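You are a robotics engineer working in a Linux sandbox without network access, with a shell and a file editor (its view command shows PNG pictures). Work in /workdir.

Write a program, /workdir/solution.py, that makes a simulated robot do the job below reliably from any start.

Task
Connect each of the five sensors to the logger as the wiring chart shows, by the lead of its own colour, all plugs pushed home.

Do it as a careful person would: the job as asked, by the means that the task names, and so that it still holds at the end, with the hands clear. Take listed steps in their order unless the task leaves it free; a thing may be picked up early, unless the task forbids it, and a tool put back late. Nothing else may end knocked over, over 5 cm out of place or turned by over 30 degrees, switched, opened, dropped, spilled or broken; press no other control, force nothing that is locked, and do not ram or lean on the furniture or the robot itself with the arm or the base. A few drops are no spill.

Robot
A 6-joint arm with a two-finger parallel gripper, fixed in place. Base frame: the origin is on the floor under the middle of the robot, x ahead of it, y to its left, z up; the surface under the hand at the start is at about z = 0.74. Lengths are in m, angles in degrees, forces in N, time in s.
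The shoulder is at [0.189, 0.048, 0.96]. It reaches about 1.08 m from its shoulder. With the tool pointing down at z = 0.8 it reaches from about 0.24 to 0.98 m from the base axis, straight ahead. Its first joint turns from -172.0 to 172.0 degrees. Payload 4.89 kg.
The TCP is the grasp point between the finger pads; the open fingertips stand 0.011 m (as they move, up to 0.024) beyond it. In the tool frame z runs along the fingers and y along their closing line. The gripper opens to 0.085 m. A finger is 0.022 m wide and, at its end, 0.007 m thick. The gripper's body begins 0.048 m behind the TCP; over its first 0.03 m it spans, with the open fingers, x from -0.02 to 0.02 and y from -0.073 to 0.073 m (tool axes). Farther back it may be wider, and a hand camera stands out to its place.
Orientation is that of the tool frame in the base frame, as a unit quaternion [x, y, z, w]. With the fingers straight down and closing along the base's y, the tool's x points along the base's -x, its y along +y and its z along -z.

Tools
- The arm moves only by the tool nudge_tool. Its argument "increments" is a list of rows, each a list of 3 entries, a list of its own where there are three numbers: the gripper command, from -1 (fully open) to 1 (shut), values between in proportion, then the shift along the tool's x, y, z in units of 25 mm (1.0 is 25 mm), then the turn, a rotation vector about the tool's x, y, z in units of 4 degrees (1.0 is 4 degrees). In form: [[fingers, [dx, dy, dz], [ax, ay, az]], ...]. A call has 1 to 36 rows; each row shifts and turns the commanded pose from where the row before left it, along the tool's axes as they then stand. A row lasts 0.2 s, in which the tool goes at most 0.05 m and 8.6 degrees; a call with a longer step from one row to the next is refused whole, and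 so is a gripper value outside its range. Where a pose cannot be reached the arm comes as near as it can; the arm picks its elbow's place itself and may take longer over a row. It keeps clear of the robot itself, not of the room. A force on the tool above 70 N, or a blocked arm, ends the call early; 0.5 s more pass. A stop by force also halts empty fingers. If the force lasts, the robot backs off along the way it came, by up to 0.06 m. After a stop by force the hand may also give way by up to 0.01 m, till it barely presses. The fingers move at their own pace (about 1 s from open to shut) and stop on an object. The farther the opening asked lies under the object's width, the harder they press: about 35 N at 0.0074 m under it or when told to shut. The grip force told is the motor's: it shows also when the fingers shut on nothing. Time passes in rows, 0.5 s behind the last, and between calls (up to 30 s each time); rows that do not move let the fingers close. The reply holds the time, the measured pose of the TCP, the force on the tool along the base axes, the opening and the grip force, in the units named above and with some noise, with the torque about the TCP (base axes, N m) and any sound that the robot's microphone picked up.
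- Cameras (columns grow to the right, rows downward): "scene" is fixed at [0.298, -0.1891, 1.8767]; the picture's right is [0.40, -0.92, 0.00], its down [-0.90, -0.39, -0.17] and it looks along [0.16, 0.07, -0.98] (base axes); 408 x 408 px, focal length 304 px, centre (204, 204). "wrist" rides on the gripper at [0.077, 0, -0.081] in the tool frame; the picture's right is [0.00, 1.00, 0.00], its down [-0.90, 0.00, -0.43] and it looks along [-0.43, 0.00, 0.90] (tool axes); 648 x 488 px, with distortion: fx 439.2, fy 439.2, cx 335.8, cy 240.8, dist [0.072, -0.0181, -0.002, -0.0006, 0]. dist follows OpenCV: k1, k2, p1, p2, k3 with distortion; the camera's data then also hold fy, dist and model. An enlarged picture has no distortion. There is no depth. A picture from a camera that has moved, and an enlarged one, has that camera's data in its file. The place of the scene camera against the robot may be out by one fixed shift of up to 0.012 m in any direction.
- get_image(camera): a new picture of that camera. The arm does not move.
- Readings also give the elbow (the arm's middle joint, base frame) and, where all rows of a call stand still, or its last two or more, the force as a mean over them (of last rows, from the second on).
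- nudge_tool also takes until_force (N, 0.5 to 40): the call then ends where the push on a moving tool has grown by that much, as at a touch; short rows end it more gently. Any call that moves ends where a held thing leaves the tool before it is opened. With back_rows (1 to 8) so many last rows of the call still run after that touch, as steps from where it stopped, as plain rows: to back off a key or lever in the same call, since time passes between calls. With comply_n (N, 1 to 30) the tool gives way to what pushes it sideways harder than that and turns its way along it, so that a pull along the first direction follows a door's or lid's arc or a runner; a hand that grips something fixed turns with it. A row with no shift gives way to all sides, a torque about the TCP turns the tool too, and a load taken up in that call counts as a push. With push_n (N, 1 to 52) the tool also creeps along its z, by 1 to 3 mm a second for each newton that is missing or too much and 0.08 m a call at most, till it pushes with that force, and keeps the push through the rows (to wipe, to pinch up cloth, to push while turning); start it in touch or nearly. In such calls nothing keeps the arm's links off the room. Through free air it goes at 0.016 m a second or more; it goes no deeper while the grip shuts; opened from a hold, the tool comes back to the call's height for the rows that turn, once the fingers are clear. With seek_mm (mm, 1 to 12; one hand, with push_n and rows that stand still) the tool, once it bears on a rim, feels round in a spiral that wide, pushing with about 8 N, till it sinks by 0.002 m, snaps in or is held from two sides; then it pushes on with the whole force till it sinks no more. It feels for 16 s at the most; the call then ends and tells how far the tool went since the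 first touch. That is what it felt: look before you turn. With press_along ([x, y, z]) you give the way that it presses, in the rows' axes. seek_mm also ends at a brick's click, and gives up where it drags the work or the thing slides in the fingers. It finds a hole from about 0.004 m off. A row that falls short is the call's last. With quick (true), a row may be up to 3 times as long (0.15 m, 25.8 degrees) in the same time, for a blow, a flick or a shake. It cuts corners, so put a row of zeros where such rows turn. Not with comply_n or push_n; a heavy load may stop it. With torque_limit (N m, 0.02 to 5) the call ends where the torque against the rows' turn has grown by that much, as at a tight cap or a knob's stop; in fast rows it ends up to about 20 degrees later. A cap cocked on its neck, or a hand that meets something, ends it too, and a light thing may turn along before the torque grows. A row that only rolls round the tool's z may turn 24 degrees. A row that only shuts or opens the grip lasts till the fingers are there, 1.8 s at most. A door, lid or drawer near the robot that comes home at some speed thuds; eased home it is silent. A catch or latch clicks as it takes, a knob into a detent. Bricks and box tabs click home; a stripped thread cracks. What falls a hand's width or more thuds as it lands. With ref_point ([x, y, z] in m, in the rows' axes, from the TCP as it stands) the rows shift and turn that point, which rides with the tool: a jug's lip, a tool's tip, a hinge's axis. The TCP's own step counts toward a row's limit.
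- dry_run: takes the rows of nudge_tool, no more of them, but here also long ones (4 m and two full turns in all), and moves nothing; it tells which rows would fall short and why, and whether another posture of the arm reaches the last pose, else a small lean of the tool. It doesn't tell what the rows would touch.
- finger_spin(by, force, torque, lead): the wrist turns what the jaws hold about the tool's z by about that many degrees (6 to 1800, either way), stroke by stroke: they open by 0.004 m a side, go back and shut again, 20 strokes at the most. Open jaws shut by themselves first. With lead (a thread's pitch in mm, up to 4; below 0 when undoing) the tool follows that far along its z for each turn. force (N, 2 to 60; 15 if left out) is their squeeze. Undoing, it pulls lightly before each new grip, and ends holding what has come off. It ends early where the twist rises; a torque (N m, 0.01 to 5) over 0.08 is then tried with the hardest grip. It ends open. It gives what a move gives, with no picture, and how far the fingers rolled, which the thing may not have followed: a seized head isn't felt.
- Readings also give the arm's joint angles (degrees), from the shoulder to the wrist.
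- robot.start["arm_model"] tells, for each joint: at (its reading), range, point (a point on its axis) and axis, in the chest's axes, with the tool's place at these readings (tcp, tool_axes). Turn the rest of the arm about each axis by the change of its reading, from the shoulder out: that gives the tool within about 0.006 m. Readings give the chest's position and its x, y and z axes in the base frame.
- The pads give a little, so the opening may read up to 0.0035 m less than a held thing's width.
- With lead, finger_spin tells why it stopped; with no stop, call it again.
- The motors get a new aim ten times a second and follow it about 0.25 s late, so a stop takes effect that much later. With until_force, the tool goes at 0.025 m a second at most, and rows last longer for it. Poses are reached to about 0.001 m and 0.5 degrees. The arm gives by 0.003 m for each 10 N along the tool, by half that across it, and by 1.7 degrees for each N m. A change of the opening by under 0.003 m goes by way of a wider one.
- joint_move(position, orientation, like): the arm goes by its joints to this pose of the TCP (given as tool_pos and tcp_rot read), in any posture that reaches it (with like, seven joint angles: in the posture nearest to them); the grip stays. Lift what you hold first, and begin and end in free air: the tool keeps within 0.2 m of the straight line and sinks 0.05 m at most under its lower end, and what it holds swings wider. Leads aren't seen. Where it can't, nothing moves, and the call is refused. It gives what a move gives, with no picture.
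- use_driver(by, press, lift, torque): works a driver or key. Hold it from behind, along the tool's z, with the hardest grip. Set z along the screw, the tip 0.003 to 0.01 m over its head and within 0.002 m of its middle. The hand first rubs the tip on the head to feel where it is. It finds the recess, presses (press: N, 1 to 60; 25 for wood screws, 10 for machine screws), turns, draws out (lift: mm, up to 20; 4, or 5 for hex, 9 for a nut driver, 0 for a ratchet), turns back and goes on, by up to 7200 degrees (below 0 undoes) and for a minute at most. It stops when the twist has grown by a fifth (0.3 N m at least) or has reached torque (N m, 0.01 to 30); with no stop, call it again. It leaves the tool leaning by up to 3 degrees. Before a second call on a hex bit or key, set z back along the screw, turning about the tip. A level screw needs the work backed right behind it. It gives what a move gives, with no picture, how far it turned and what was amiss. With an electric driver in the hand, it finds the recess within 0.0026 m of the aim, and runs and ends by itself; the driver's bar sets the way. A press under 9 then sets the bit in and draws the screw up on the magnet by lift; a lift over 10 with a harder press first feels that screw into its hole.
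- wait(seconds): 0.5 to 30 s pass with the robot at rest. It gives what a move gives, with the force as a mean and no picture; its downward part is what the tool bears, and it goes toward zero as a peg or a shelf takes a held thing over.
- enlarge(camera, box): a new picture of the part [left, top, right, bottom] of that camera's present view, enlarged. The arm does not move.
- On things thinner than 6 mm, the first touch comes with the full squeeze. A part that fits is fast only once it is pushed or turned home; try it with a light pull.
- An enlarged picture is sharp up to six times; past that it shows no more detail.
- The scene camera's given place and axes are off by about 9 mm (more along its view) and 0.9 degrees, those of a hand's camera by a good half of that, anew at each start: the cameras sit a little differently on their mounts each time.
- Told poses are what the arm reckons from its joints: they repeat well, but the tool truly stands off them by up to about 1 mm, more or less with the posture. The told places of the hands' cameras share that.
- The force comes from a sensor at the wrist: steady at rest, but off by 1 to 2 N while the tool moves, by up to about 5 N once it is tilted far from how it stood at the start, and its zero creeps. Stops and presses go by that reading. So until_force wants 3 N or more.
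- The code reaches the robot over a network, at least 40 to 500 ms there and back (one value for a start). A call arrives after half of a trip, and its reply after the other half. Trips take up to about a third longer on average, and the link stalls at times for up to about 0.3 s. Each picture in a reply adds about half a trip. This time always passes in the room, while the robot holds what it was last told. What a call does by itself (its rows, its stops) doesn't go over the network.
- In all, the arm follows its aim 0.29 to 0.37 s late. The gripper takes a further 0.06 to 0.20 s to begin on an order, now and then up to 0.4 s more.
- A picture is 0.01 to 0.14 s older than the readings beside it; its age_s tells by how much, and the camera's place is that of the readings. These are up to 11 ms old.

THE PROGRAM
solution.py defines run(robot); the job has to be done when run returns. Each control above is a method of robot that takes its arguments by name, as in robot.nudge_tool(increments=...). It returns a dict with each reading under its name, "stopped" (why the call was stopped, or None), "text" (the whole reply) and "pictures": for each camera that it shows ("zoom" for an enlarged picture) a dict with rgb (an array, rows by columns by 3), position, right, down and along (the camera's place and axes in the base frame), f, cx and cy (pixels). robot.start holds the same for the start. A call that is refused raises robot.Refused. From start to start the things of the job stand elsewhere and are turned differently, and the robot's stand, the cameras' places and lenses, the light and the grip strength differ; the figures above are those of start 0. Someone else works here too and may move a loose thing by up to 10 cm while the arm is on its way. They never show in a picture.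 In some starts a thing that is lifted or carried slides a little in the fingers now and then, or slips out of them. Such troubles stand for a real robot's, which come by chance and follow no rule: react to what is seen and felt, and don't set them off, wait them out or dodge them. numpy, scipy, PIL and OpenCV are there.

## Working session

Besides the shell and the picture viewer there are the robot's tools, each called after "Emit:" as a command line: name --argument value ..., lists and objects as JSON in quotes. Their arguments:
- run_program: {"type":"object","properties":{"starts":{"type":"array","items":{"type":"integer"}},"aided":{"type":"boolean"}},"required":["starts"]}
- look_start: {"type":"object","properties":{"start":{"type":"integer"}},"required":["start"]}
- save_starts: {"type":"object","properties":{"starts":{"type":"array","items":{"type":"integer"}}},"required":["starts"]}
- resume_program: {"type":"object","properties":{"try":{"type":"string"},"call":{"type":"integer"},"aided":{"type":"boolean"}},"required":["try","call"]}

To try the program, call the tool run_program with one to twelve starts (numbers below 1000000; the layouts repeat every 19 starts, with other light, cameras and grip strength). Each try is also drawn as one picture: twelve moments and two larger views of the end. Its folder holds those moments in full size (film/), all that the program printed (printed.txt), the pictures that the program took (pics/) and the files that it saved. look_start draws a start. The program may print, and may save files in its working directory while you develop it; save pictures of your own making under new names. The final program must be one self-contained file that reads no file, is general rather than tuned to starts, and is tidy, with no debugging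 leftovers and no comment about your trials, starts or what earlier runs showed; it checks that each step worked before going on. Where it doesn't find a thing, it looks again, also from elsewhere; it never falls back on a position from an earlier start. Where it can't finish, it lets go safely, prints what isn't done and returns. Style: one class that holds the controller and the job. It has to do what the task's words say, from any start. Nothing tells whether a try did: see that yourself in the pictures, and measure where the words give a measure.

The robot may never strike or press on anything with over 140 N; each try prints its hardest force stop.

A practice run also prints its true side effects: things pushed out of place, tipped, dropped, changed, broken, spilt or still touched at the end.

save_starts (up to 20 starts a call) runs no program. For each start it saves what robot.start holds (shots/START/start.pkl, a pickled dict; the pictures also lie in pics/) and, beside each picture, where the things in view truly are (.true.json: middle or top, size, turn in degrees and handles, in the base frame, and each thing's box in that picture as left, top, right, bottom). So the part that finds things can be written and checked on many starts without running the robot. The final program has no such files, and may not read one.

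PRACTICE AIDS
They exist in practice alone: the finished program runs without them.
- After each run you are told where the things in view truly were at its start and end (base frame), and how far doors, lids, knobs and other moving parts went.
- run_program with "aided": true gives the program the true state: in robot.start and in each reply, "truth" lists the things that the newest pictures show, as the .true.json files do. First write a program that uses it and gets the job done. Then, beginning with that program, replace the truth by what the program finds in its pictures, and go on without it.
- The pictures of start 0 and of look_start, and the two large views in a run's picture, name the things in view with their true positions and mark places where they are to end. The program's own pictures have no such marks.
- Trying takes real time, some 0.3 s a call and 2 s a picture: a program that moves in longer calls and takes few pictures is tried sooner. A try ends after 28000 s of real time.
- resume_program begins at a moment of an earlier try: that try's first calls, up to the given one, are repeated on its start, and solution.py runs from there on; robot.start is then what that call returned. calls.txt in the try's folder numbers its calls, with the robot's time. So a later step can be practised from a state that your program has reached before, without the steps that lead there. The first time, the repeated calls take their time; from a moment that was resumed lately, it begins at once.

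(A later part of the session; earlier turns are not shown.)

View /workdir/tmp/scene_a.png

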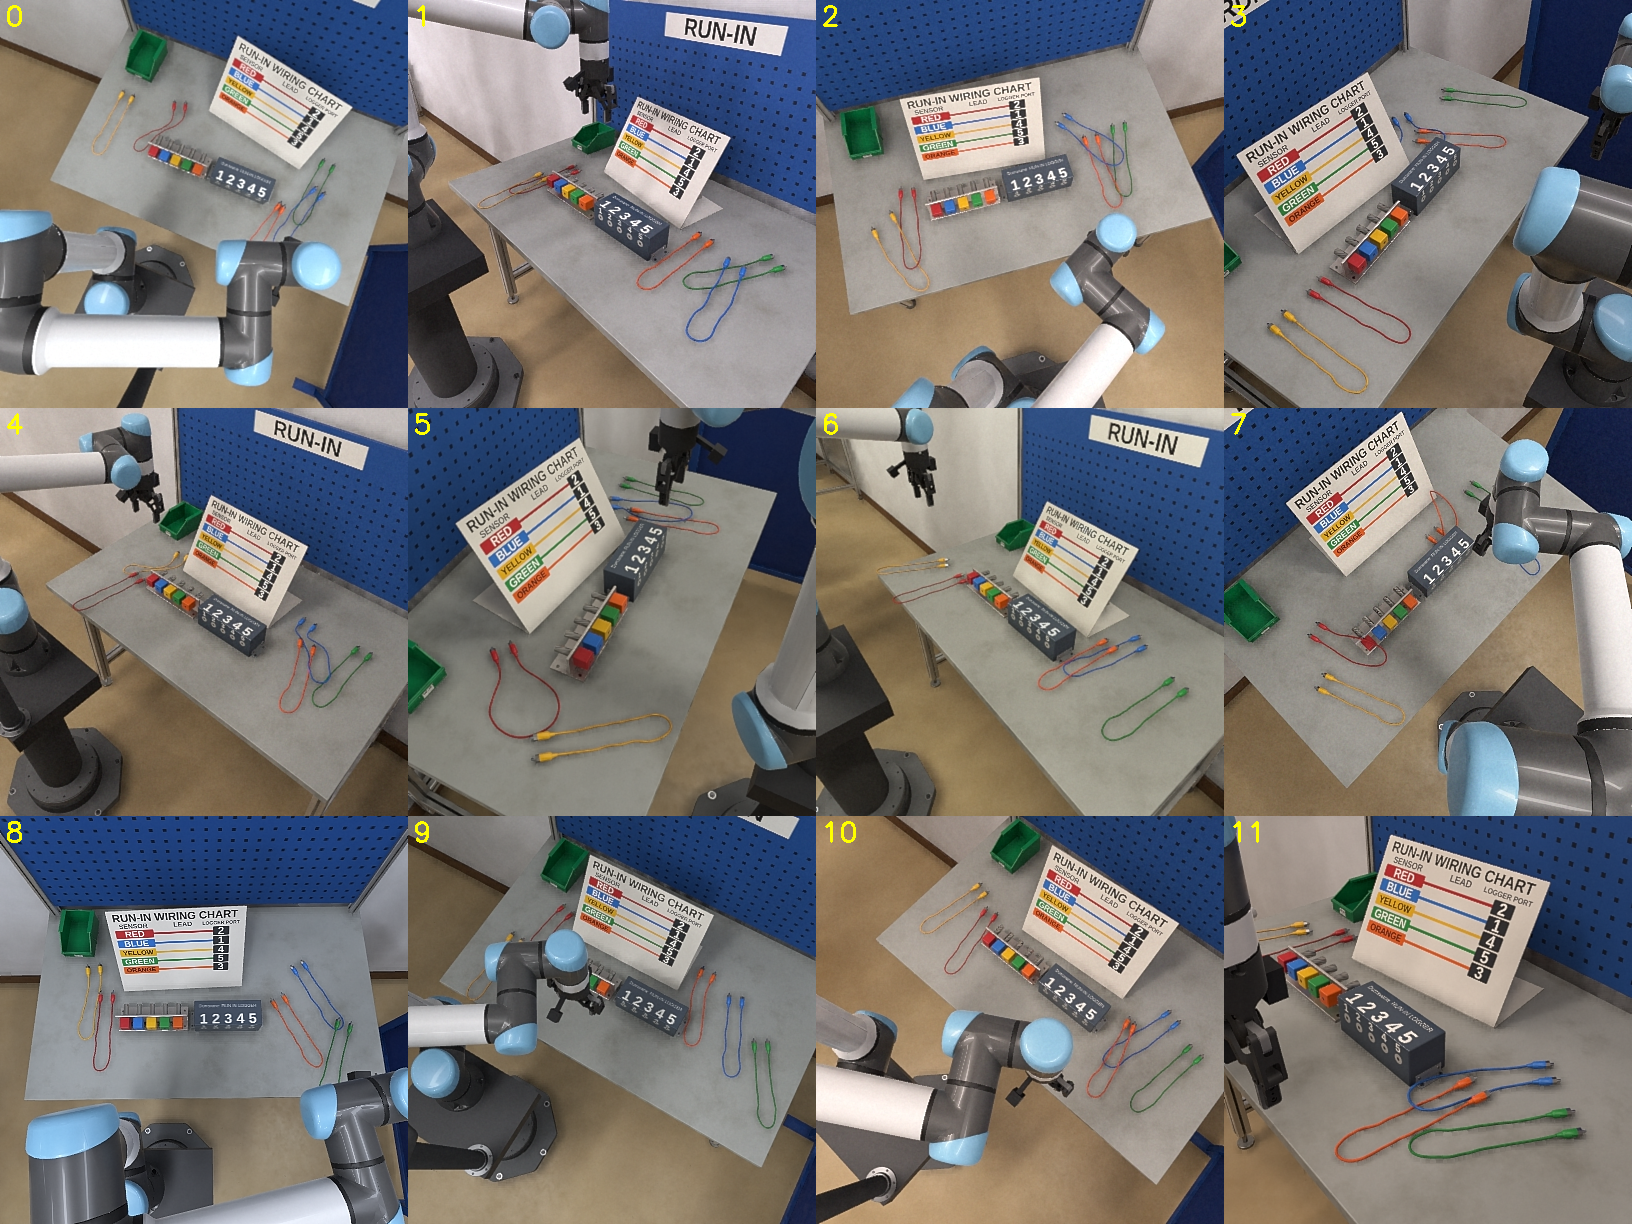

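View /workdir/tmp/wrist_a.png

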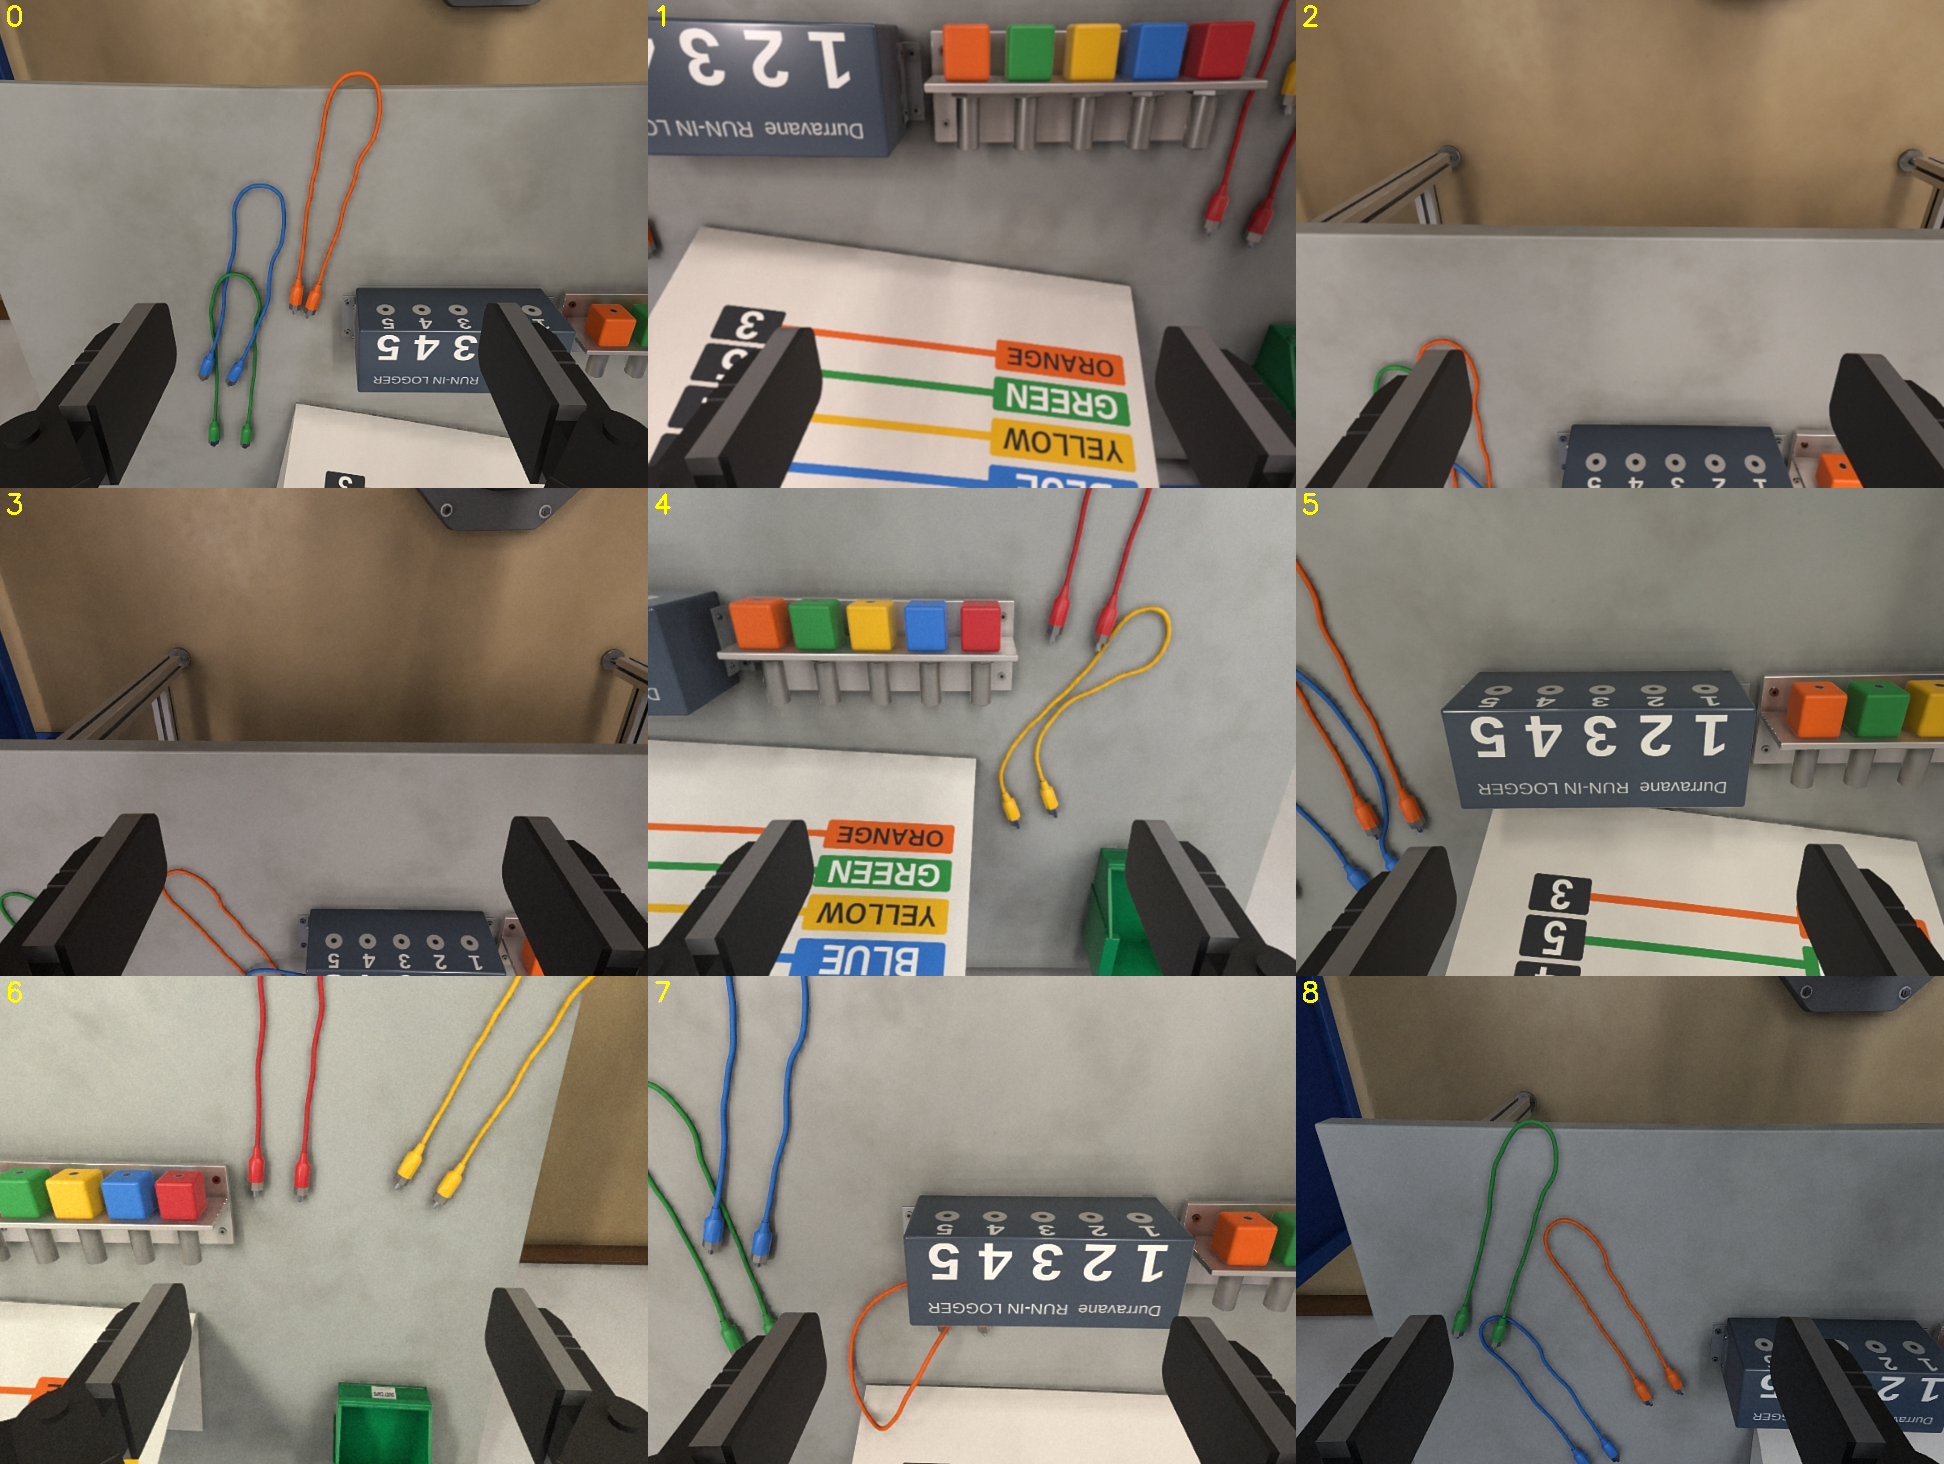

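View /workdir/tmp/scene_b.png

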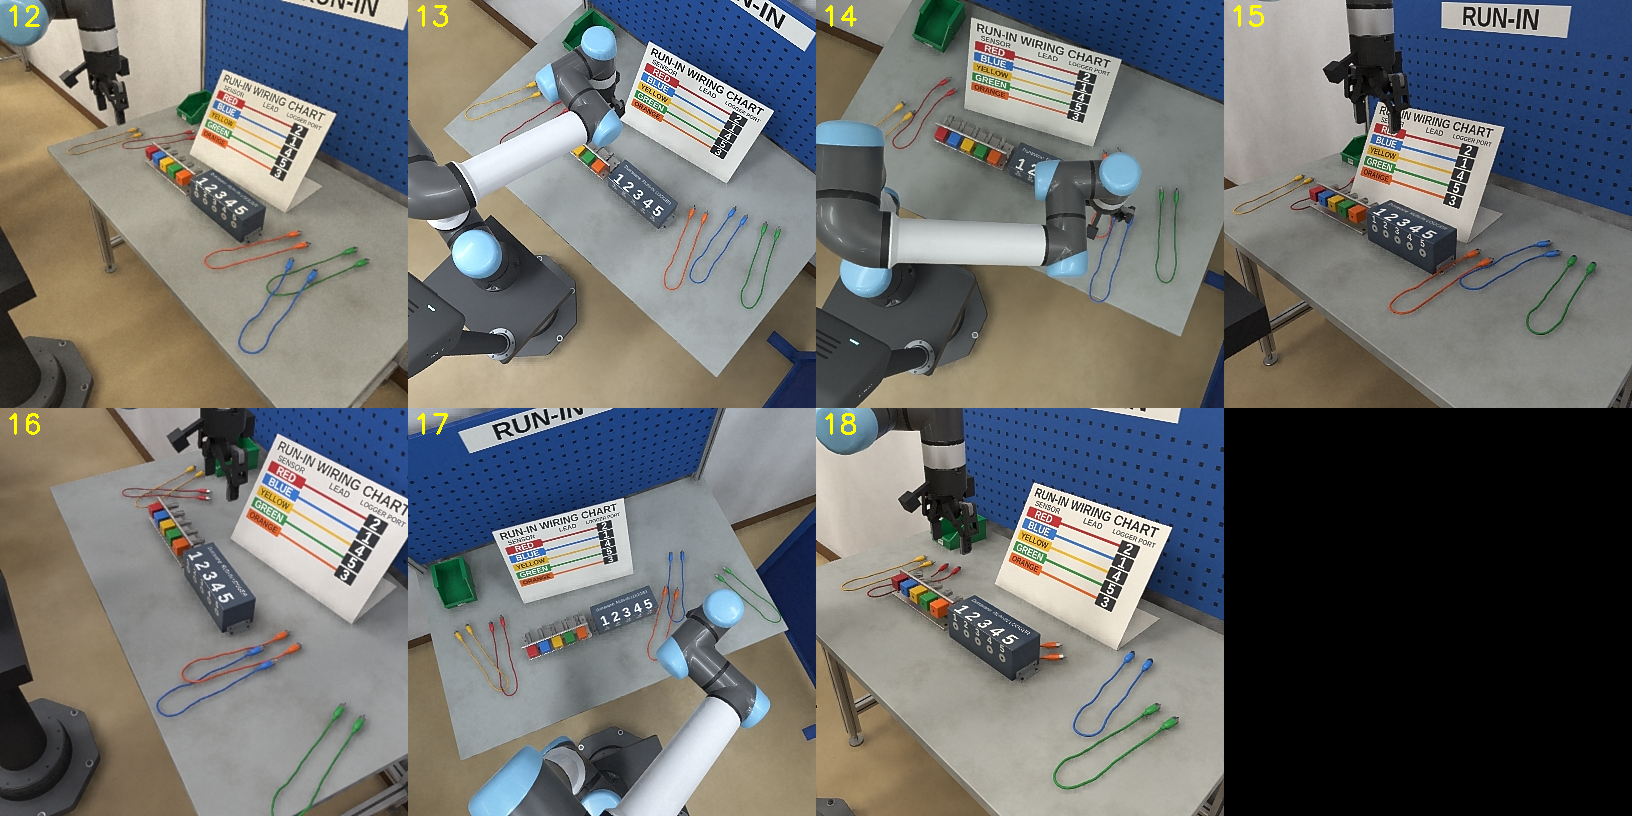

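View /workdir/tmp/wrist_b.png

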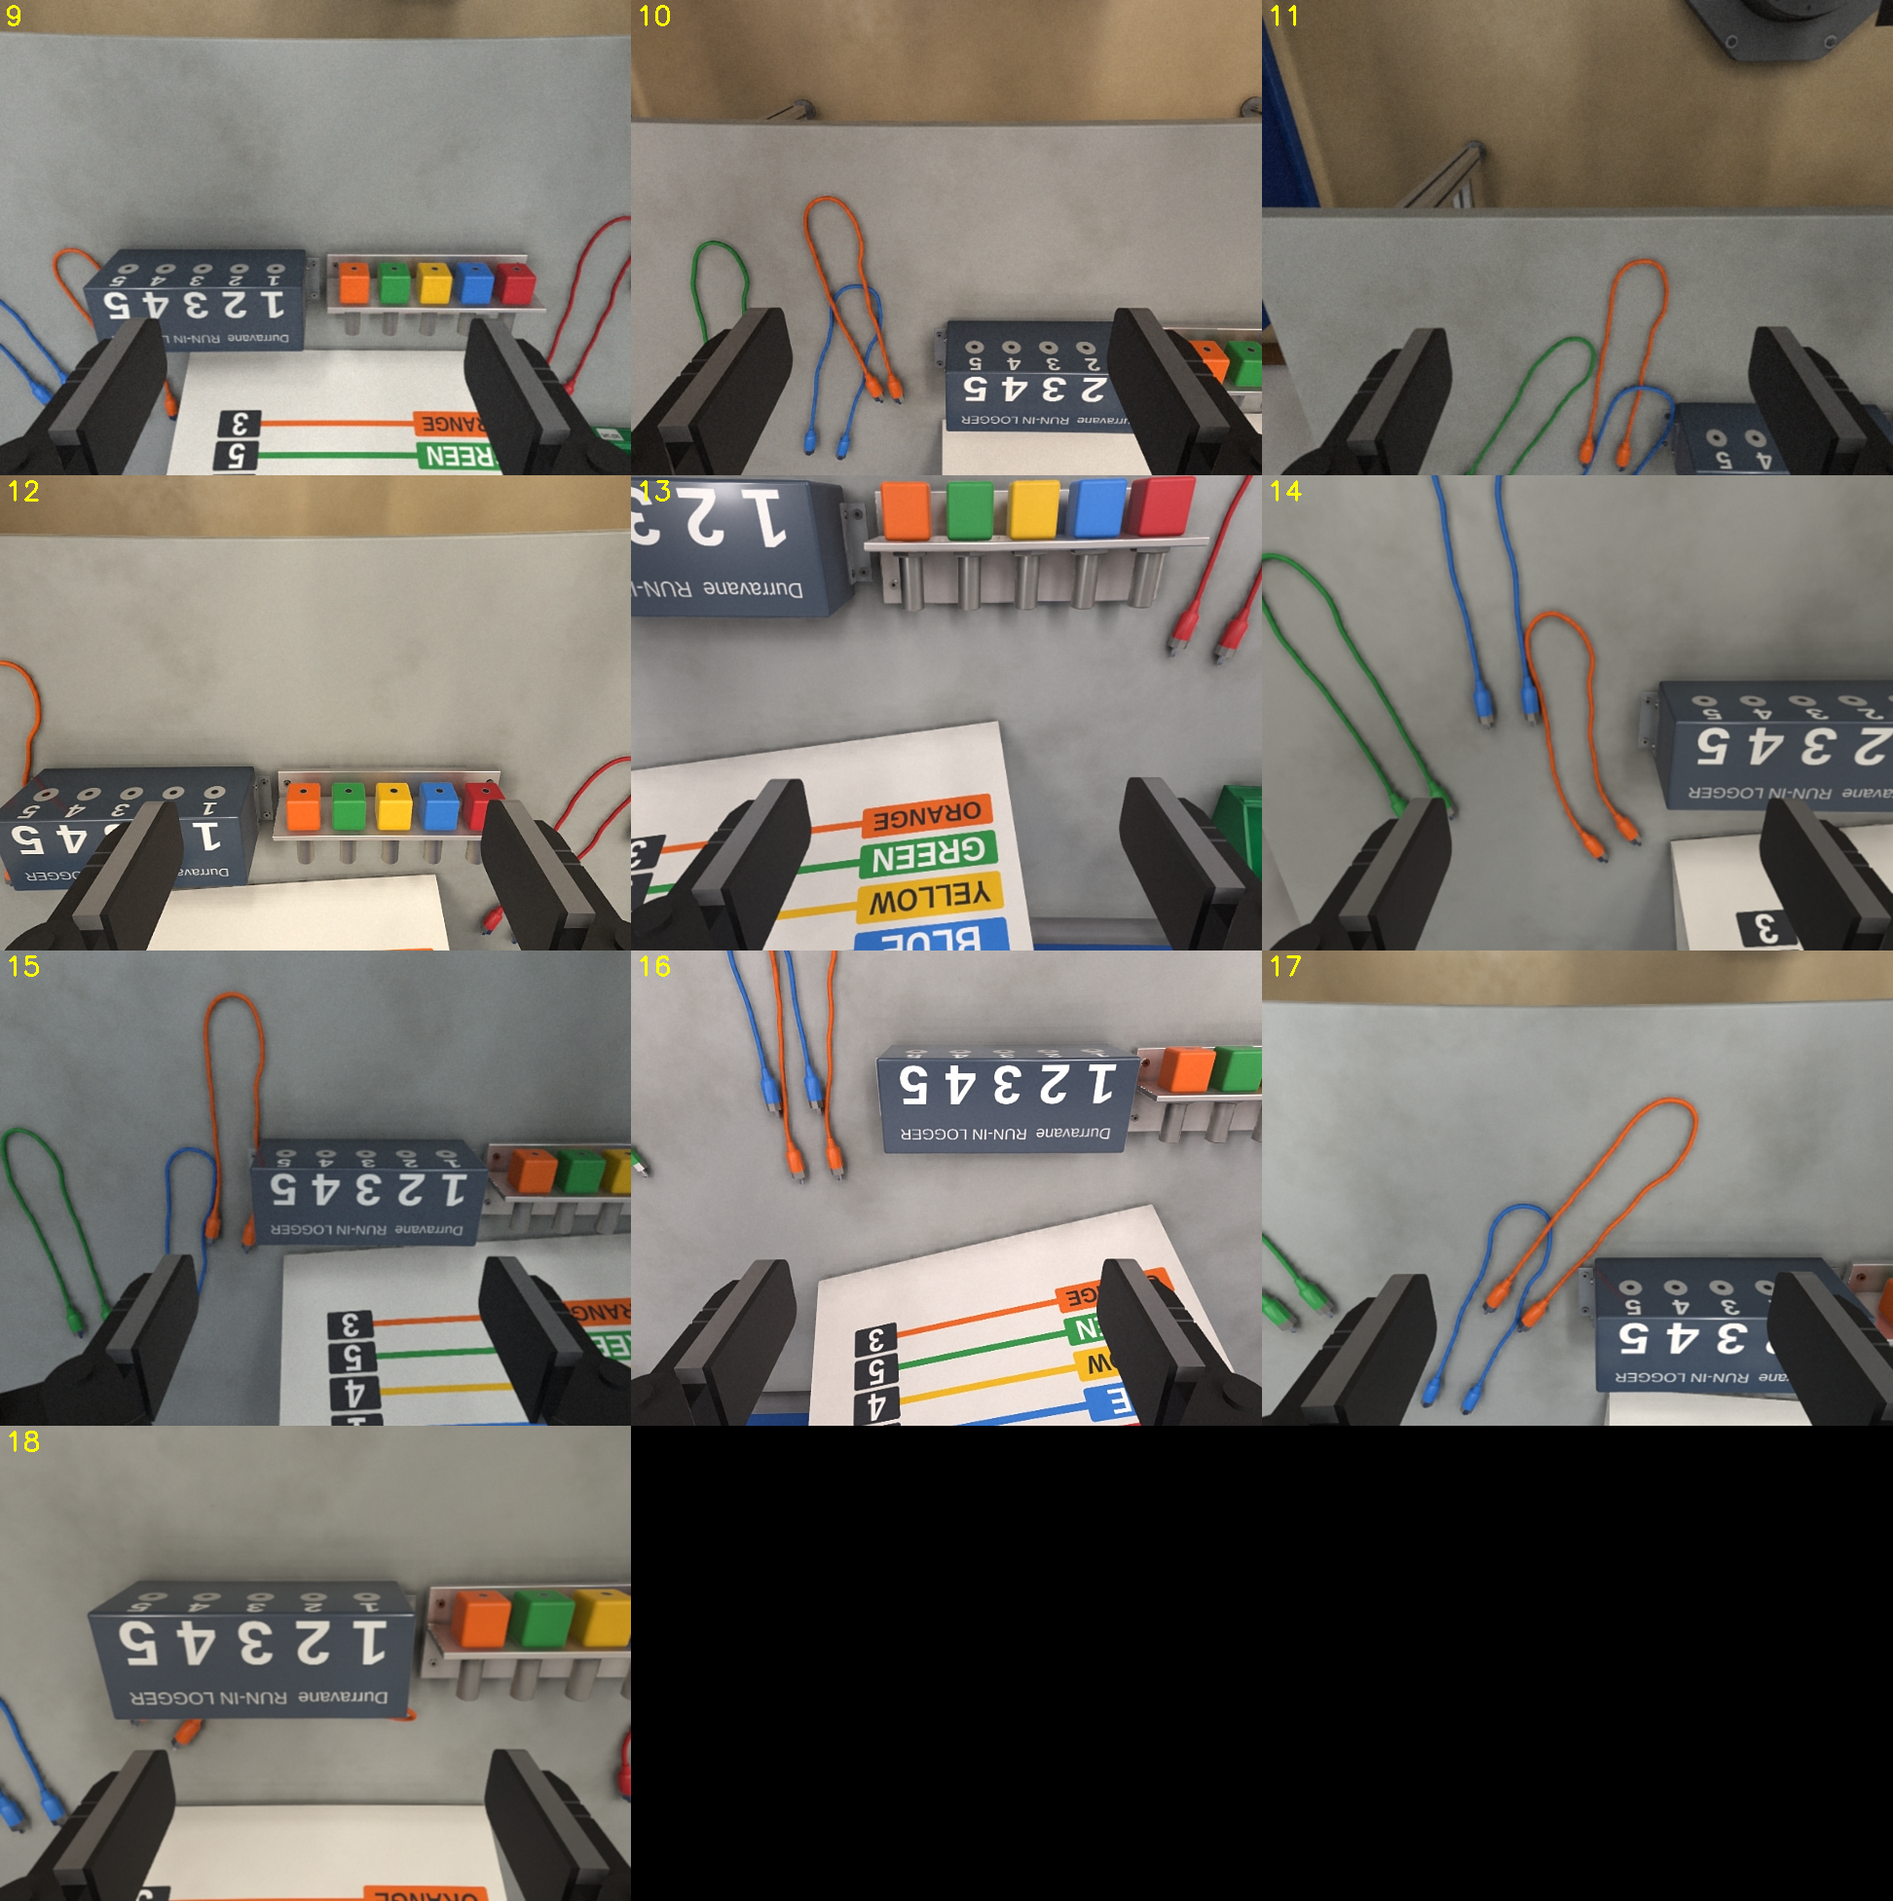

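```bash
cd /workdir; cat > tmp/tr.py <<'E'
import json
names=set()
for i in range(19):
    T={}
    for c in ('scene','wrist'):
        for t in json.load(open(f'shots/{i}/pics/000_{c}.true.json'))['things']:
            T[(t['name'],tuple(t['centre']))]=t; names.add(t['name'])
    print(i, ' | '.join(f"{n[0]} {c[0]:.2f} {c[1]:.2f} {c[2]:.3f} {t['yaw']+90:.0f} {t['tilt']}" for (n,c),t in sorted(T.items()) if 'plug' in n))
    for (n,c),t in T.items():
        if 'plug' not in n and 'lead' not in n: print('    ',t)
print(names)
E
python3 tmp/tr.py
```

```text
0 b 0.66 -0.52 0.747 -21 89 | b 0.67 -0.49 0.748 -27 88 | g 0.77 -0.53 0.747 -7 90 | g 0.78 -0.48 0.747 -10 90 | o 0.55 -0.40 0.747 -9 90 | o 0.56 -0.38 0.747 -17 90 | r 0.77 0.13 0.747 18 90 | r 0.79 0.09 0.747 18 90 | y 0.73 0.30 0.747 -3 90 | y 0.73 0.34 0.747 -3 90
1 b 0.64 -0.63 0.747 16 88 | b 0.64 -0.68 0.747 18 89 | g 0.72 -0.74 0.747 -24 90 | g 0.73 -0.70 0.747 -23 90 | o 0.67 -0.56 0.747 -2 90 | o 0.67 -0.51 0.747 -2 90 | r 0.65 0.02 0.747 -4 90 | r 0.66 0.06 0.747 -7 90 | y 0.53 0.10 0.747 0 90 | y 0.54 0.06 0.747 3 90
     {'name': 'wiring chart', 'centre': [0.79, -0.268, 0.873], 'size': [0.42, 0.193, 0.265], 'yaw': -99.0, 'tilt': 0, 'foot_top_z': [0.74, 1.005], 'box': [-4, 226, 512, 496]}
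2 b 0.92 -0.36 0.747 38 90 | b 0.95 -0.40 0.747 38 90 | g 0.85 -0.58 0.747 -16 90 | g 0.86 -0.54 0.747 -15 90 | o 0.83 -0.47 0.747 -4 90 | o 0.84 -0.43 0.747 1 90 | r 0.81 0.18 0.747 -4 90 | r 0.81 0.23 0.747 -11 90 | y 0.70 0.33 0.747 15 90 | y 0.74 0.27 0.748 18 87
3 b 0.89 -0.47 0.747 -28 90 | b 0.91 -0.43 0.747 -28 90 | g 0.84 -0.62 0.747 25 90 | g 0.86 -0.66 0.747 25 90 | o 0.80 -0.41 0.747 29 90 | o 0.82 -0.44 0.747 29 90 | r 0.71 0.18 0.747 4 90 | r 0.71 0.13 0.747 4 90 | y 0.72 0.26 0.747 -3 90 | y 0.72 0.30 0.747 -3 90
4 b 0.78 -0.57 0.747 -1 90 | b 0.78 -0.53 0.747 0 90 | g 0.79 -0.72 0.747 -5 90 | g 0.79 -0.77 0.747 -5 90 | o 0.69 -0.57 0.747 28 90 | o 0.70 -0.62 0.747 23 90 | r 0.56 0.04 0.747 -11 90 | r 0.56 0.08 0.747 -11 90 | y 0.76 0.04 0.747 20 90 | y 0.77 0.00 0.747 20 90
     {'name': 'wiring chart', 'centre': [0.789, -0.253, 0.873], 'size': [0.42, 0.193, 0.265], 'yaw': -94.0, 'tilt': 0, 'foot_top_z': [0.74, 1.005], 'box': [-4, 252, 328, 496]}
5 b 0.76 -0.55 0.747 19 90 | b 0.77 -0.59 0.747 19 90 | g 0.77 -0.67 0.747 2 90 | g 0.77 -0.71 0.747 2 90 | o 0.68 -0.52 0.747 10 90 | o 0.69 -0.56 0.747 10 90 | r 0.73 0.04 0.747 -39 90 | r 0.76 0.07 0.747 -39 90 | y 0.53 0.23 0.747 37 90 | y 0.56 0.19 0.747 37 90
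     {'name': 'wiring chart', 'centre': [0.786, -0.237, 0.873], 'size': [0.42, 0.193, 0.265], 'yaw': -99.0, 'tilt': 0, 'foot_top_z': [0.74, 1.005], 'box': [148, 320, 667, 495]}
6 b 0.83 -0.46 0.747 -10 90 | b 0.85 -0.42 0.747 -14 90 | g 0.78 -0.62 0.747 -4 90 | g 0.79 -0.58 0.747 -4 90 | o 0.76 -0.41 0.747 -4 90 | o 0.76 -0.37 0.747 -7 90 | r 0.60 0.18 0.747 -6 90 | r 0.60 0.22 0.747 -6 90 | y 0.59 0.32 0.747 -26 90 | y 0.61 0.36 0.747 -26 90
7 b 0.58 -0.57 0.747 -19 89 | b 0.59 -0.53 0.747 -19 90 | g 0.70 -0.54 0.747 9 90 | g 0.70 -0.58 0.747 9 90 | o 0.67 -0.36 0.747 6 90 | o 0.67 -0.32 0.747 5 90 | r 0.70 0.17 0.747 14 90 | r 0.71 0.13 0.747 14 90 | y 0.57 0.27 0.747 20 90 | y 0.58 0.22 0.747 20 90
8 b 0.76 -0.53 0.747 28 90 | b 0.78 -0.56 0.747 28 90 | g 0.55 -0.70 0.747 -20 90 | g 0.56 -0.66 0.747 -20 88 | o 0.64 -0.44 0.747 27 90 | o 0.66 -0.48 0.747 27 90 | r 0.67 0.13 0.747 -1 90 | r 0.67 0.17 0.747 -1 90 | y 0.77 0.23 0.747 8 90 | y 0.78 0.18 0.747 8 90
9 b 0.75 -0.58 0.747 22 90 | b 0.76 -0.62 0.747 22 90 | g 0.65 -0.72 0.747 29 90 | g 0.67 -0.76 0.747 29 90 | o 0.79 -0.46 0.747 3 90 | o 0.79 -0.50 0.747 3 90 | r 0.75 0.05 0.747 -15 90 | r 0.76 0.09 0.747 -15 90 | y 0.57 0.14 0.747 -2 90 | y 0.57 0.18 0.747 -2 90
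10 b 0.84 -0.52 0.747 -11 90 | b 0.85 -0.48 0.747 -16 90 | g 0.79 -0.64 0.747 -8 90 | g 0.80 -0.59 0.747 -8 90 | o 0.74 -0.42 0.747 18 89 | o 0.74 -0.40 0.747 11 89 | r 0.74 0.23 0.747 11 90 | r 0.75 0.18 0.747 10 90 | y 0.79 0.28 0.747 -10 90 | y 0.80 0.32 0.747 -10 90
11 b 0.73 -0.48 0.747 -35 90 | b 0.76 -0.45 0.747 -35 90 | g 0.67 -0.59 0.747 -30 90 | g 0.69 -0.55 0.747 -30 90 | o 0.61 -0.44 0.747 -8 90 | o 0.62 -0.39 0.747 -8 90 | r 0.76 0.18 0.747 -6 90 | r 0.77 0.23 0.747 -6 90 | y 0.69 0.29 0.747 -23 90 | y 0.71 0.33 0.747 -23 90
12 b 0.69 -0.51 0.747 23 89 | b 0.70 -0.57 0.748 12 88 | g 0.83 -0.62 0.747 -14 90 | g 0.84 -0.58 0.747 -16 90 | o 0.76 -0.49 0.747 -20 90 | o 0.78 -0.45 0.747 -20 90 | r 0.87 0.12 0.747 -20 90 | r 0.88 0.16 0.747 -20 90 | y 0.72 0.26 0.747 -6 90 | y 0.72 0.30 0.747 -6 90
13 b 0.69 -0.42 0.747 6 90 | b 0.70 -0.47 0.747 6 90 | g 0.72 -0.53 0.747 20 90 | g 0.73 -0.57 0.747 20 90 | o 0.61 -0.33 0.747 19 90 | o 0.62 -0.37 0.747 19 90 | r 0.61 0.23 0.747 -11 90 | r 0.61 0.27 0.747 -11 90 | y 0.58 0.35 0.747 -25 90 | y 0.60 0.39 0.747 -25 90
     {'name': 'wiring chart', 'centre': [0.823, -0.128, 0.873], 'size': [0.42, 0.193, 0.265], 'yaw': -82.0, 'tilt': 0, 'foot_top_z': [0.74, 1.005], 'box': [-4, 252, 414, 496]}
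14 b 0.51 -0.50 0.747 5 90 | b 0.51 -0.55 0.747 5 90 | g 0.62 -0.60 0.747 19 90 | g 0.64 -0.64 0.747 19 90 | o 0.66 -0.41 0.747 34 90 | o 0.69 -0.44 0.747 34 90 | r 0.66 0.12 0.747 -31 90 | r 0.69 0.16 0.747 -31 90 | y 0.54 0.20 0.747 -22 90 | y 0.55 0.25 0.747 -22 90
15 b 0.74 -0.50 0.747 -34 90 | b 0.76 -0.46 0.747 -34 90 | g 0.74 -0.54 0.747 5 90 | g 0.74 -0.59 0.747 5 90 | o 0.60 -0.40 0.747 -13 90 | o 0.61 -0.35 0.747 -13 90 | y 0.58 0.34 0.747 10 90 | y 0.59 0.29 0.747 10 90
     {'name': 'wiring chart', 'centre': [0.718, -0.097, 0.873], 'size': [0.42, 0.193, 0.265], 'yaw': -85.0, 'tilt': 0, 'foot_top_z': [0.74, 1.005], 'box': [287, 288, 675, 495]}
16 b 0.64 -0.36 0.747 4 90 | b 0.64 -0.41 0.747 4 90 | g 0.71 -0.57 0.747 25 90 | g 0.73 -0.61 0.747 24 90 | o 0.71 -0.35 0.747 6 90 | o 0.72 -0.40 0.747 6 90 | r 0.78 0.22 0.747 -34 90 | r 0.80 0.25 0.747 -32 90 | y 0.82 0.39 0.747 20 90 | y 0.83 0.34 0.747 20 90
     {'name': 'wiring chart', 'centre': [0.917, -0.166, 0.873], 'size': [0.42, 0.193, 0.265], 'yaw': -75.0, 'tilt': 0, 'foot_top_z': [0.74, 1.005], 'box': [182, 260, 622, 494]}
17 b 0.71 -0.56 0.747 -24 90 | b 0.73 -0.52 0.747 -26 90 | g 0.58 -0.66 0.747 24 90 | g 0.60 -0.70 0.747 24 90 | o 0.58 -0.48 0.747 -34 89 | o 0.61 -0.45 0.747 -38 90 | r 0.71 0.19 0.747 -5 90 | r 0.71 0.14 0.747 -3 90 | y 0.72 0.30 0.747 18 90 | y 0.73 0.26 0.747 14 90
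18 b 0.73 -0.56 0.747 9 90 | b 0.74 -0.60 0.747 9 90 | g 0.62 -0.73 0.747 -9 90 | g 0.63 -0.69 0.747 -9 90 | o 0.61 -0.45 0.747 -38 90 | o 0.64 -0.41 0.747 -38 90 | r 0.69 0.07 0.747 20 90 | r 0.70 0.03 0.747 19 90 | y 0.67 0.12 0.747 -6 90 | y 0.67 0.17 0.747 -6 90
     {'name': 'wiring chart', 'centre': [0.832, -0.315, 0.873], 'size': [0.42, 0.193, 0.265], 'yaw': -90.0, 'tilt': 0, 'foot_top_z': [0.74, 1.005], 'box': [138, 388, 521, 492]}
{'orange lead', 'wiring chart', 'green plug', 'green lead', 'blue lead', 'orange plug', 'red plug', 'yellow lead', 'blue plug', 'yellow plug', 'red lead'}
```

```bash
cd /workdir; cat > tmp/base.py <<'E'
import numpy as np, pickle, time
from scipy.spatial.transform import Rotation as Rot
def toolR(yaw=0.0, pitch=0.0, roll=0.0):
    # yaw: heading of the plug; pitch>0: fingers lean so that they point forward
    R0=np.diag([-1.0,1.0,-1.0])
    return Rot.from_euler('z',yaw,degrees=True).as_matrix()@Rot.from_euler('y',-pitch,degrees=True).as_matrix()@Rot.from_euler('x',roll,degrees=True).as_matrix()@R0
class B:
    def __init__(s,robot):
        s.r=robot; s.last=robot.start; s.g=-1.0; s.n=0
    def pose(s):
        return np.array(s.last['tool_pos']),Rot.from_quat(s.last['tcp_rot']).as_matrix()
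    def go(s,p,R,step=0.04,ang=7,g=None,hold=1,**kw):
        if g is not None: s.g=g
        p0,R0=s.pose(); p=np.array(p,float)
        rv=Rot.from_matrix(R0.T@R).as_rotvec()
        n=int(max(1,np.ceil(np.linalg.norm(p-p0)/step),np.ceil(np.degrees(np.linalg.norm(rv))/ang)))
        rows=[];Rc=R0
        for i in range(n):
            rows.append([s.g,(Rc.T@(p-p0)/n/0.025).tolist(),(np.degrees(rv)/n/4).tolist()])
            Rc=Rc@Rot.from_rotvec(rv/n).as_matrix()
        rows+=[[s.g,[0,0,0],[0,0,0]]]*hold
        t=time.time()
        s.last=s.r.nudge_tool(increments=rows,**kw)
        print('go',np.round(p,4),'->',s.last['tool_pos'],s.last['force'],s.last['stopped'],s.last['time_s'],list(s.last.get('pictures',{})),round(time.time()-t,2))
        return s.last
    def save(s,rep,name):
        d={k:v for k,v in rep.items() if k!='pictures'}
        d['pictures']={k:dict(v) for k,v in rep['pictures'].items()}
        pickle.dump(d,open(name+'.pkl','wb'))
E
cat tmp/base.py > solution.py; cat >> solution.py <<'E'
def run(robot):
    b=B(robot)
    r=b.go([0.45,-0.2,1.10],toolR(0,0)); print(r['text']); print(type(r),r.keys(),type(r['pictures'])); b.save(r,'a0')
    r=b.go([0.40,-0.05,0.95],toolR(0,15)); b.save(r,'a1')
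    r=b.go([0.48,-0.23,0.83],toolR(0,20)); b.save(r,'a2')
    t=time.time(); r=robot.enlarge(camera='wrist',box=[220,100,440,265]); print(time.time()-t,r['text'],{k:{a:(c if a!='rgb' else c.shape) for a,c in v.items()} for k,v in r['pictures'].items()}); b.save(r,'a2z')
    r=b.go([0.48,-0.02,0.83],toolR(0,20)); b.save(r,'a3')
    r=robot.enlarge(camera='wrist',box=[220,100,440,265]); b.save(r,'a3z')
    r=b.go([0.48,-0.02,0.95],toolR(0,0))
    r=b.go([0.73,0.30,0.92],toolR(0,0))
    r=b.go([0.73,0.30,0.80],toolR(0,0)); b.save(r,'a4')
    r=robot.enlarge(camera='wrist',box=[260,250,420,370]); b.save(r,'a4z')
    r=b.go([0.73,0.30,0.80],toolR(90,0)); b.save(r,'a5')
    r=robot.enlarge(camera='wrist',box=[240,230,440,380]); b.save(r,'a5z')
    t=time.time(); r=robot.get_image(camera='wrist'); print(time.time()-t,r['text'])
    t=time.time(); r=robot.wait(seconds=0.5); print(time.time()-t,r['text'])
    r=b.go([0.6,0.30,1.0],toolR(0,0))
    t=time.time(); r=robot.joint_move(position=[0.5,-0.1,1.05],orientation=Rot.from_matrix(toolR(0,20)).as_quat().tolist()); print(time.time()-t,r['text']); b.last=r
    r=robot.get_image(camera='wrist'); b.save(r,'a6')
    r=robot.dry_run(increments=[[0,[0,0,4],[0,0,0]]]); print(r)
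E
```

```text
(no output)
```

Emit:
run_program --starts '[0]' --aided true

```text
start 0: the program ran to its end; ended at 26 s after 18 calls; force stops 0; side effects: none; picture: runs/003_start0/film.png
truly, at the start (base frame, m): red lead middle [0.649, 0.148, 0.743]; red plug middle [0.772, 0.134, 0.747], turned -72.0 degrees; red plug middle [0.786, 0.092, 0.747], turned -72.0 degrees; blue lead middle [0.521, -0.459, 0.744]; blue plug middle [0.666, -0.487, 0.748], turned -117.0 degrees; blue plug middle [0.655, -0.522, 0.747], turned -111.0 degrees; yellow lead middle [0.587, 0.328, 0.743]; yellow plug middle [0.735, 0.344, 0.747], turned -93.0 degrees; yellow plug middle [0.733, 0.3, 0.747], turned -93.0 degrees; green lead middle [0.63, -0.486, 0.743]; green plug middle [0.778, -0.482, 0.747], turned -100.0 degrees; green plug middle [0.773, -0.526, 0.747], turned -97.0 degrees; orange lead middle [0.411, -0.36, 0.743]; orange plug middle [0.556, -0.384, 0.747], turned -107.0 degrees; orange plug middle [0.549, -0.404, 0.747], turned -99.0 degrees
truly, at the end (base frame, m): red lead middle [0.649, 0.148, 0.743]; red plug middle [0.772, 0.134, 0.747], turned -72.0 degrees; red plug middle [0.786, 0.092, 0.747], turned -72.0 degrees; blue lead middle [0.521, -0.459, 0.744]; blue plug middle [0.666, -0.487, 0.748], turned -117.0 degrees; blue plug middle [0.655, -0.522, 0.747], turned -111.0 degrees; yellow lead middle [0.587, 0.328, 0.743]; yellow plug middle [0.735, 0.344, 0.747], turned -93.0 degrees; yellow plug middle [0.733, 0.3, 0.747], turned -93.0 degrees; green lead middle [0.63, -0.486, 0.743]; green plug middle [0.778, -0.482, 0.747], turned -100.0 degrees; green plug middle [0.773, -0.526, 0.747], turned -97.0 degrees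; orange lead middle [0.411, -0.36, 0.743]; orange plug middle [0.556, -0.384, 0.747], turned -107.0 degrees; orange plug middle [0.549, -0.404, 0.747], turned -99.0 degrees; wiring chart middle [0.859, -0.225, 0.873], turned -102.0 degrees
: [{'name': 'red lead', 'centre': [0.649, 0.148, 0.743], 'corners': [[0.763, 0.085, 0.747], [0.75, 0.127, 0.747], [0.561, 0.211, 0.742], [0.55, 0.184, 0.742]], 'top_z': 0.747}, {'name': 'red plug', 'centre': [0.772, 0.134, 0.747], 'size': [0.014, 0.014, 0.052], 'yaw': -72.0, 'tilt': 90, 'foot_top_z': [0.74, 0.754]}, {'name': 'red plug', 'centre': [0.786, 0.092, 0.747], 'size': [0.014, 0.014, 0.052], 'yaw': -72.0, 'tilt': 90, 'foot_top_z': [0.74, 0.754]}, {'name': 'blue lead', 'centre': [0.521, -0.459, 0.744], 'corners': [[0.633, -0.514, 0.748], [0.644, -0.477, 0.749], [0.424, -0.417, 0.742], [0.416, -0.452, 0.742]], 'top_z': 0.749}, {'name': 'blue plug', 'centre': [0.666, -0.487, 0.748], 'size': [0.014, 0.014, 0.052], 'yaw': -117.0, 'tilt': 88, 'foot_top_z': [0.74, 0.756]}, {'name': 'blue plug', 'centre': [0.655, -0.522, 0.747], 'size': [0.014, 0.014, 0.052], 'yaw': -111.0, 'tilt': 89, 'foot_top_z': [0.739, 0.755]}, {'name': 'yellow lead', 'centre': [0.587, 0.328, 0.743], 'corners': [[0.709, 0.301, 0.747], [0.711, 0.345, 0.747], [0.482, 0.349, 0.742], [0.481, 0.317, 0.742]], 'top_z': 0.747}, {'name': 'yellow plug', 'centre': [0.735, 0.344, 0.747], 'size': [0.014, 0.014, 0.052], 'yaw': -93.0, 'tilt': 90, 'foot_top_z': [0.74, 0.754]}, {'name': 'yellow plug', 'centre': [0.733, 0.3, 0.747], 'size': [0.014, 0.014, 0.052], 'yaw': -93.0, 'tilt': 90, 'foot_top_z': [0.74, 0.754]}, {'name': 'green lead', 'centre': [0.63, -0.486, 0.743], 'corners': [[0.749, -0.523, 0.747], [0.754, -0.478, 0.747], [0.527, -0.459, 0.746], [0.524, -0.49, 0.746]], 'top_z':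 0.747}, {'name': 'green plug', 'centre': [0.778, -0.482, 0.747], 'size': [0.014, 0.014, 0.052], 'yaw': -100.0, 'tilt': 90, 'foot_top_z': [0.74, 0.754]}, {'name': 'green plug', 'centre': [0.773, -0.526, 0.747], 'size': [0.014, 0.014, 0.052], 'yaw': -97.0, 'tilt': 90, 'foot_top_z': [0.74, 0.754]}, {'name': 'orange lead', 'centre': [0.411, -0.36, 0.743], 'corners': [[0.526, -0.401, 0.747], [0.533, -0.378, 0.747], [0.309, -0.32, 0.742], [0.307, -0.352, 0.742]], 'top_z': 0.747}, {'name': 'orange plug', 'centre': [0.556, -0.384, 0.747], 'size': [0.014, 0.014, 0.052], 'yaw': -107.0, 'tilt': 90, 'foot_top_z': [0.74, 0.754]}, {'name': 'orange plug', 'centre': [0.549, -0.404, 0.747], 'size': [0.014, 0.014, 0.052], 'yaw': -99.0, 'tilt': 90, 'foot_top_z': [0.74, 0.754]}, {'name': 'wiring chart', 'centre': [0.859, -0.225, 0.873], 'size': [0.42, 0.193, 0.265], 'yaw': -102.0, 'tilt': 0, 'foot_top_z': [0.74, 1.005]}], 'pictures': {}}
```

```bash
cd /workdir; ls -R runs/003_start0; cut -c1-400 runs/003_start0/printed.txt; cat runs/003_start0/calls.txt | cut -c1-200
```

```text
runs/003_start0:
a0.pkl
a1.pkl
a2.pkl
a2z.pkl
a3.pkl
a3z.pkl
a4.pkl
a4z.pkl
a5.pkl
a5z.pkl
a6.pkl
calls.txt
film
film.png
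pics
printed.txt
solution.py

runs/003_start0/film:
00_0s.png
01_0s.png
02_6s.png
03_6s.png
04_14s.png
05_14s.png
06_19s.png
07_19s.png
08_26s.png
09_26s.png
10_26s.png
11_26s.png

runs/003_start0/pics:
000_scene.json
000_scene.png
000_wrist.json
000_wrist.png
005_zoom.json
005_zoom.png
007_zoom.json
007_zoom.png
012_zoom.json
012_zoom.png
015_zoom.json
015_zoom.png
016_wrist.json
016_wrist.png
021_wrist.json
021_wrist.png
go [ 0.45 -0.2   1.1 ] -> [0.4498, -0.1999, 1.0995] [0.2, -0.6, -0.1] None 1.9 [] 1.33
time_s: 1.9
tool_pos: [0.4498, -0.1999, 1.0995]
tcp_rot: [0.0, 1.0, -0.001, 0.0]
force: [0.2, -0.6, -0.1]
wrist_torque: [0.08, 0.03, -0.01]
opening: 0.0851
gripper_force: 0.0
joint angles: [-44.9, -9.9, 0.0, 105.4, 95.5, 90.0, -44.9]
elbow: [0.013, 0.057, 1.3789]
joints allow a turn about the tool's z of: [220.0, -130.0]
chest position: [-0.0001, 0.0001, 0.9599]
chest axes: [[1.0, 0.0001, 0.0], [-0.0001, 1.0, 0.0], [0.0, 0.0, 1.0]]
<class 'dict'> dict_keys(['stopped', 'text', 'time_s', 'tool_pos', 'tcp_rot', 'force', 'wrist_torque', 'opening', 'gripper_force', 'joint angles', 'elbow', "joints allow a turn about the tool's z of", 'chest position', 'chest axes', 'truth', 'pictures']) <class 'dict'>
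go [ 0.4  -0.05  0.95] -> [0.3999, -0.05, 0.9505] [-0.3, 0.0, 0.1] None 4.1 [] 1.52
go [ 0.48 -0.23  0.83] -> [0.4803, -0.2304, 0.8292] [-0.4, 1.0, -0.1] None 6.3 [] 1.38
1.246849536895752 2.96 times; it has an f, cx and cy of its own {'zoom': {'position': array([ 0.3798, -0.2309,  0.8803]), 'right': array([2.0e-04, 1.0e+00, 6.1e-03]), 'down': array([ 0.7035, -0.0045,  0.7107]), 'along': array([ 0.7107,  0.0041, -0.7035]), 'f': 1299.4, 'cx': 340.7, 'cy': 414.3, 'age_s': 0.025, 'rgb': (488, 648, 3)}}
go [ 0.48 -0.02  0.83] -> [0.48, -0.0195, 0.8302] [-0.4, -0.1, -0.4] None 8.6 [] 1.56
go [ 0.48 -0.02  0.95] -> [0.4787, -0.0192, 0.9498] [0.2, -0.8, -0.4] None 10.3 [] 1.24
go [0.73 0.3  0.92] -> [0.729, 0.3013, 0.9204] [-0.6, -0.3, 0.1] None 13.5 [] 2.23
go [0.73 0.3  0.8 ] -> [0.7299, 0.3002, 0.8006] [-0.5, -0.2, -0.3] None 15.3 [] 1.75
go [0.73 0.3  0.8 ] -> [0.73, 0.3002, 0.8001] [-0.5, -0.3, 0.3] None 19.0 [] 1.71
0.823958158493042 taken
0.7534995079040527 time_s: 20.4
tool_pos: [0.7301, 0.3002, 0.8004]
tcp_rot: [-0.707, 0.708, 0.001, -0.001]
force: [-0.1, -0.3, 0.5]
mean force: [-0.21, -0.26, 0.23]
wrist_torque: [0.06, -0.01, 0.0]
opening: 0.0851
gripper_force: 0.1
joint angles: [13.6, 44.5, 0.0, 79.7, 124.2, 90.0, -76.3]
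elbow: [0.3481, 0.0771, 1.2629]
chest position: [-0.0001, 0.0001, 0.9599]
chest axes: [[1.0, 0.0, 0.0], [0.0, 1.0, 0.0], [0.0, 0.0, 1.0]]
go [0.6 0.3 1. ] -> [0.5991, 0.2994, 1.0003] [-0.1, 0.2, -0.7] None 23.9 [] 1.95
1.381518840789795 time_s: 26.0
tool_pos: [0.4997, -0.1009, 1.0501]
tcp_rot: [0.0, 0.985, 0.002, 0.175]
force: [-0.3, 0.6, 0.7]
wrist_torque: [-0.04, 0.01, -0.04]
opening: 0.0851
gripper_force: 0.0
joint angles: [-37.1, -17.0, 0.0, 124.3, 123.5, 77.9, -35.4]
elbow: [-0.035, 0.08, 1.3661]
chest position: [-0.0001, 0.0001, 0.9599]
chest axes: [[1.0, -0.0001, 0.0], [0.0001, 1.0, 0.0], [0.0, 0.0, 1.0]]
{'stopped': None, 'text': 'every row is in reach', 'every row is in reach': '', 'truth': [{'name': 'red lead', 'centre': [0.649, 0.148, 0.743], 'corners': [[0.763, 0.085, 0.747], [0.75, 0.127, 0.747], [0.561, 0.211, 0.742], [0.55, 0.184, 0.742]], 'top_z': 0.747}, {'name': 'red plug', 'centre': [0.772, 0.134, 0.747], 'size': [0.014, 0.014, 0.052], 'yaw': -72.0, 'tilt': 90, 'foot_top_z': [0.74, 0.75
1 1.9 s nudge_tool
2 4.1 s nudge_tool
3 6.3 s nudge_tool
4 6.4 s enlarge
5 8.6 s nudge_tool
6 8.7 s enlarge
7 10.3 s nudge_tool
8 13.5 s nudge_tool
9 15.3 s nudge_tool
10 15.4 s enlarge
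11 19.0 s nudge_tool
12 19.1 s enlarge
13 19.2 s get_image
14 20.4 s wait
15 23.9 s nudge_tool
16 26.0 s joint_move
17 26.1 s get_image
18 26.2 s dry_run
```

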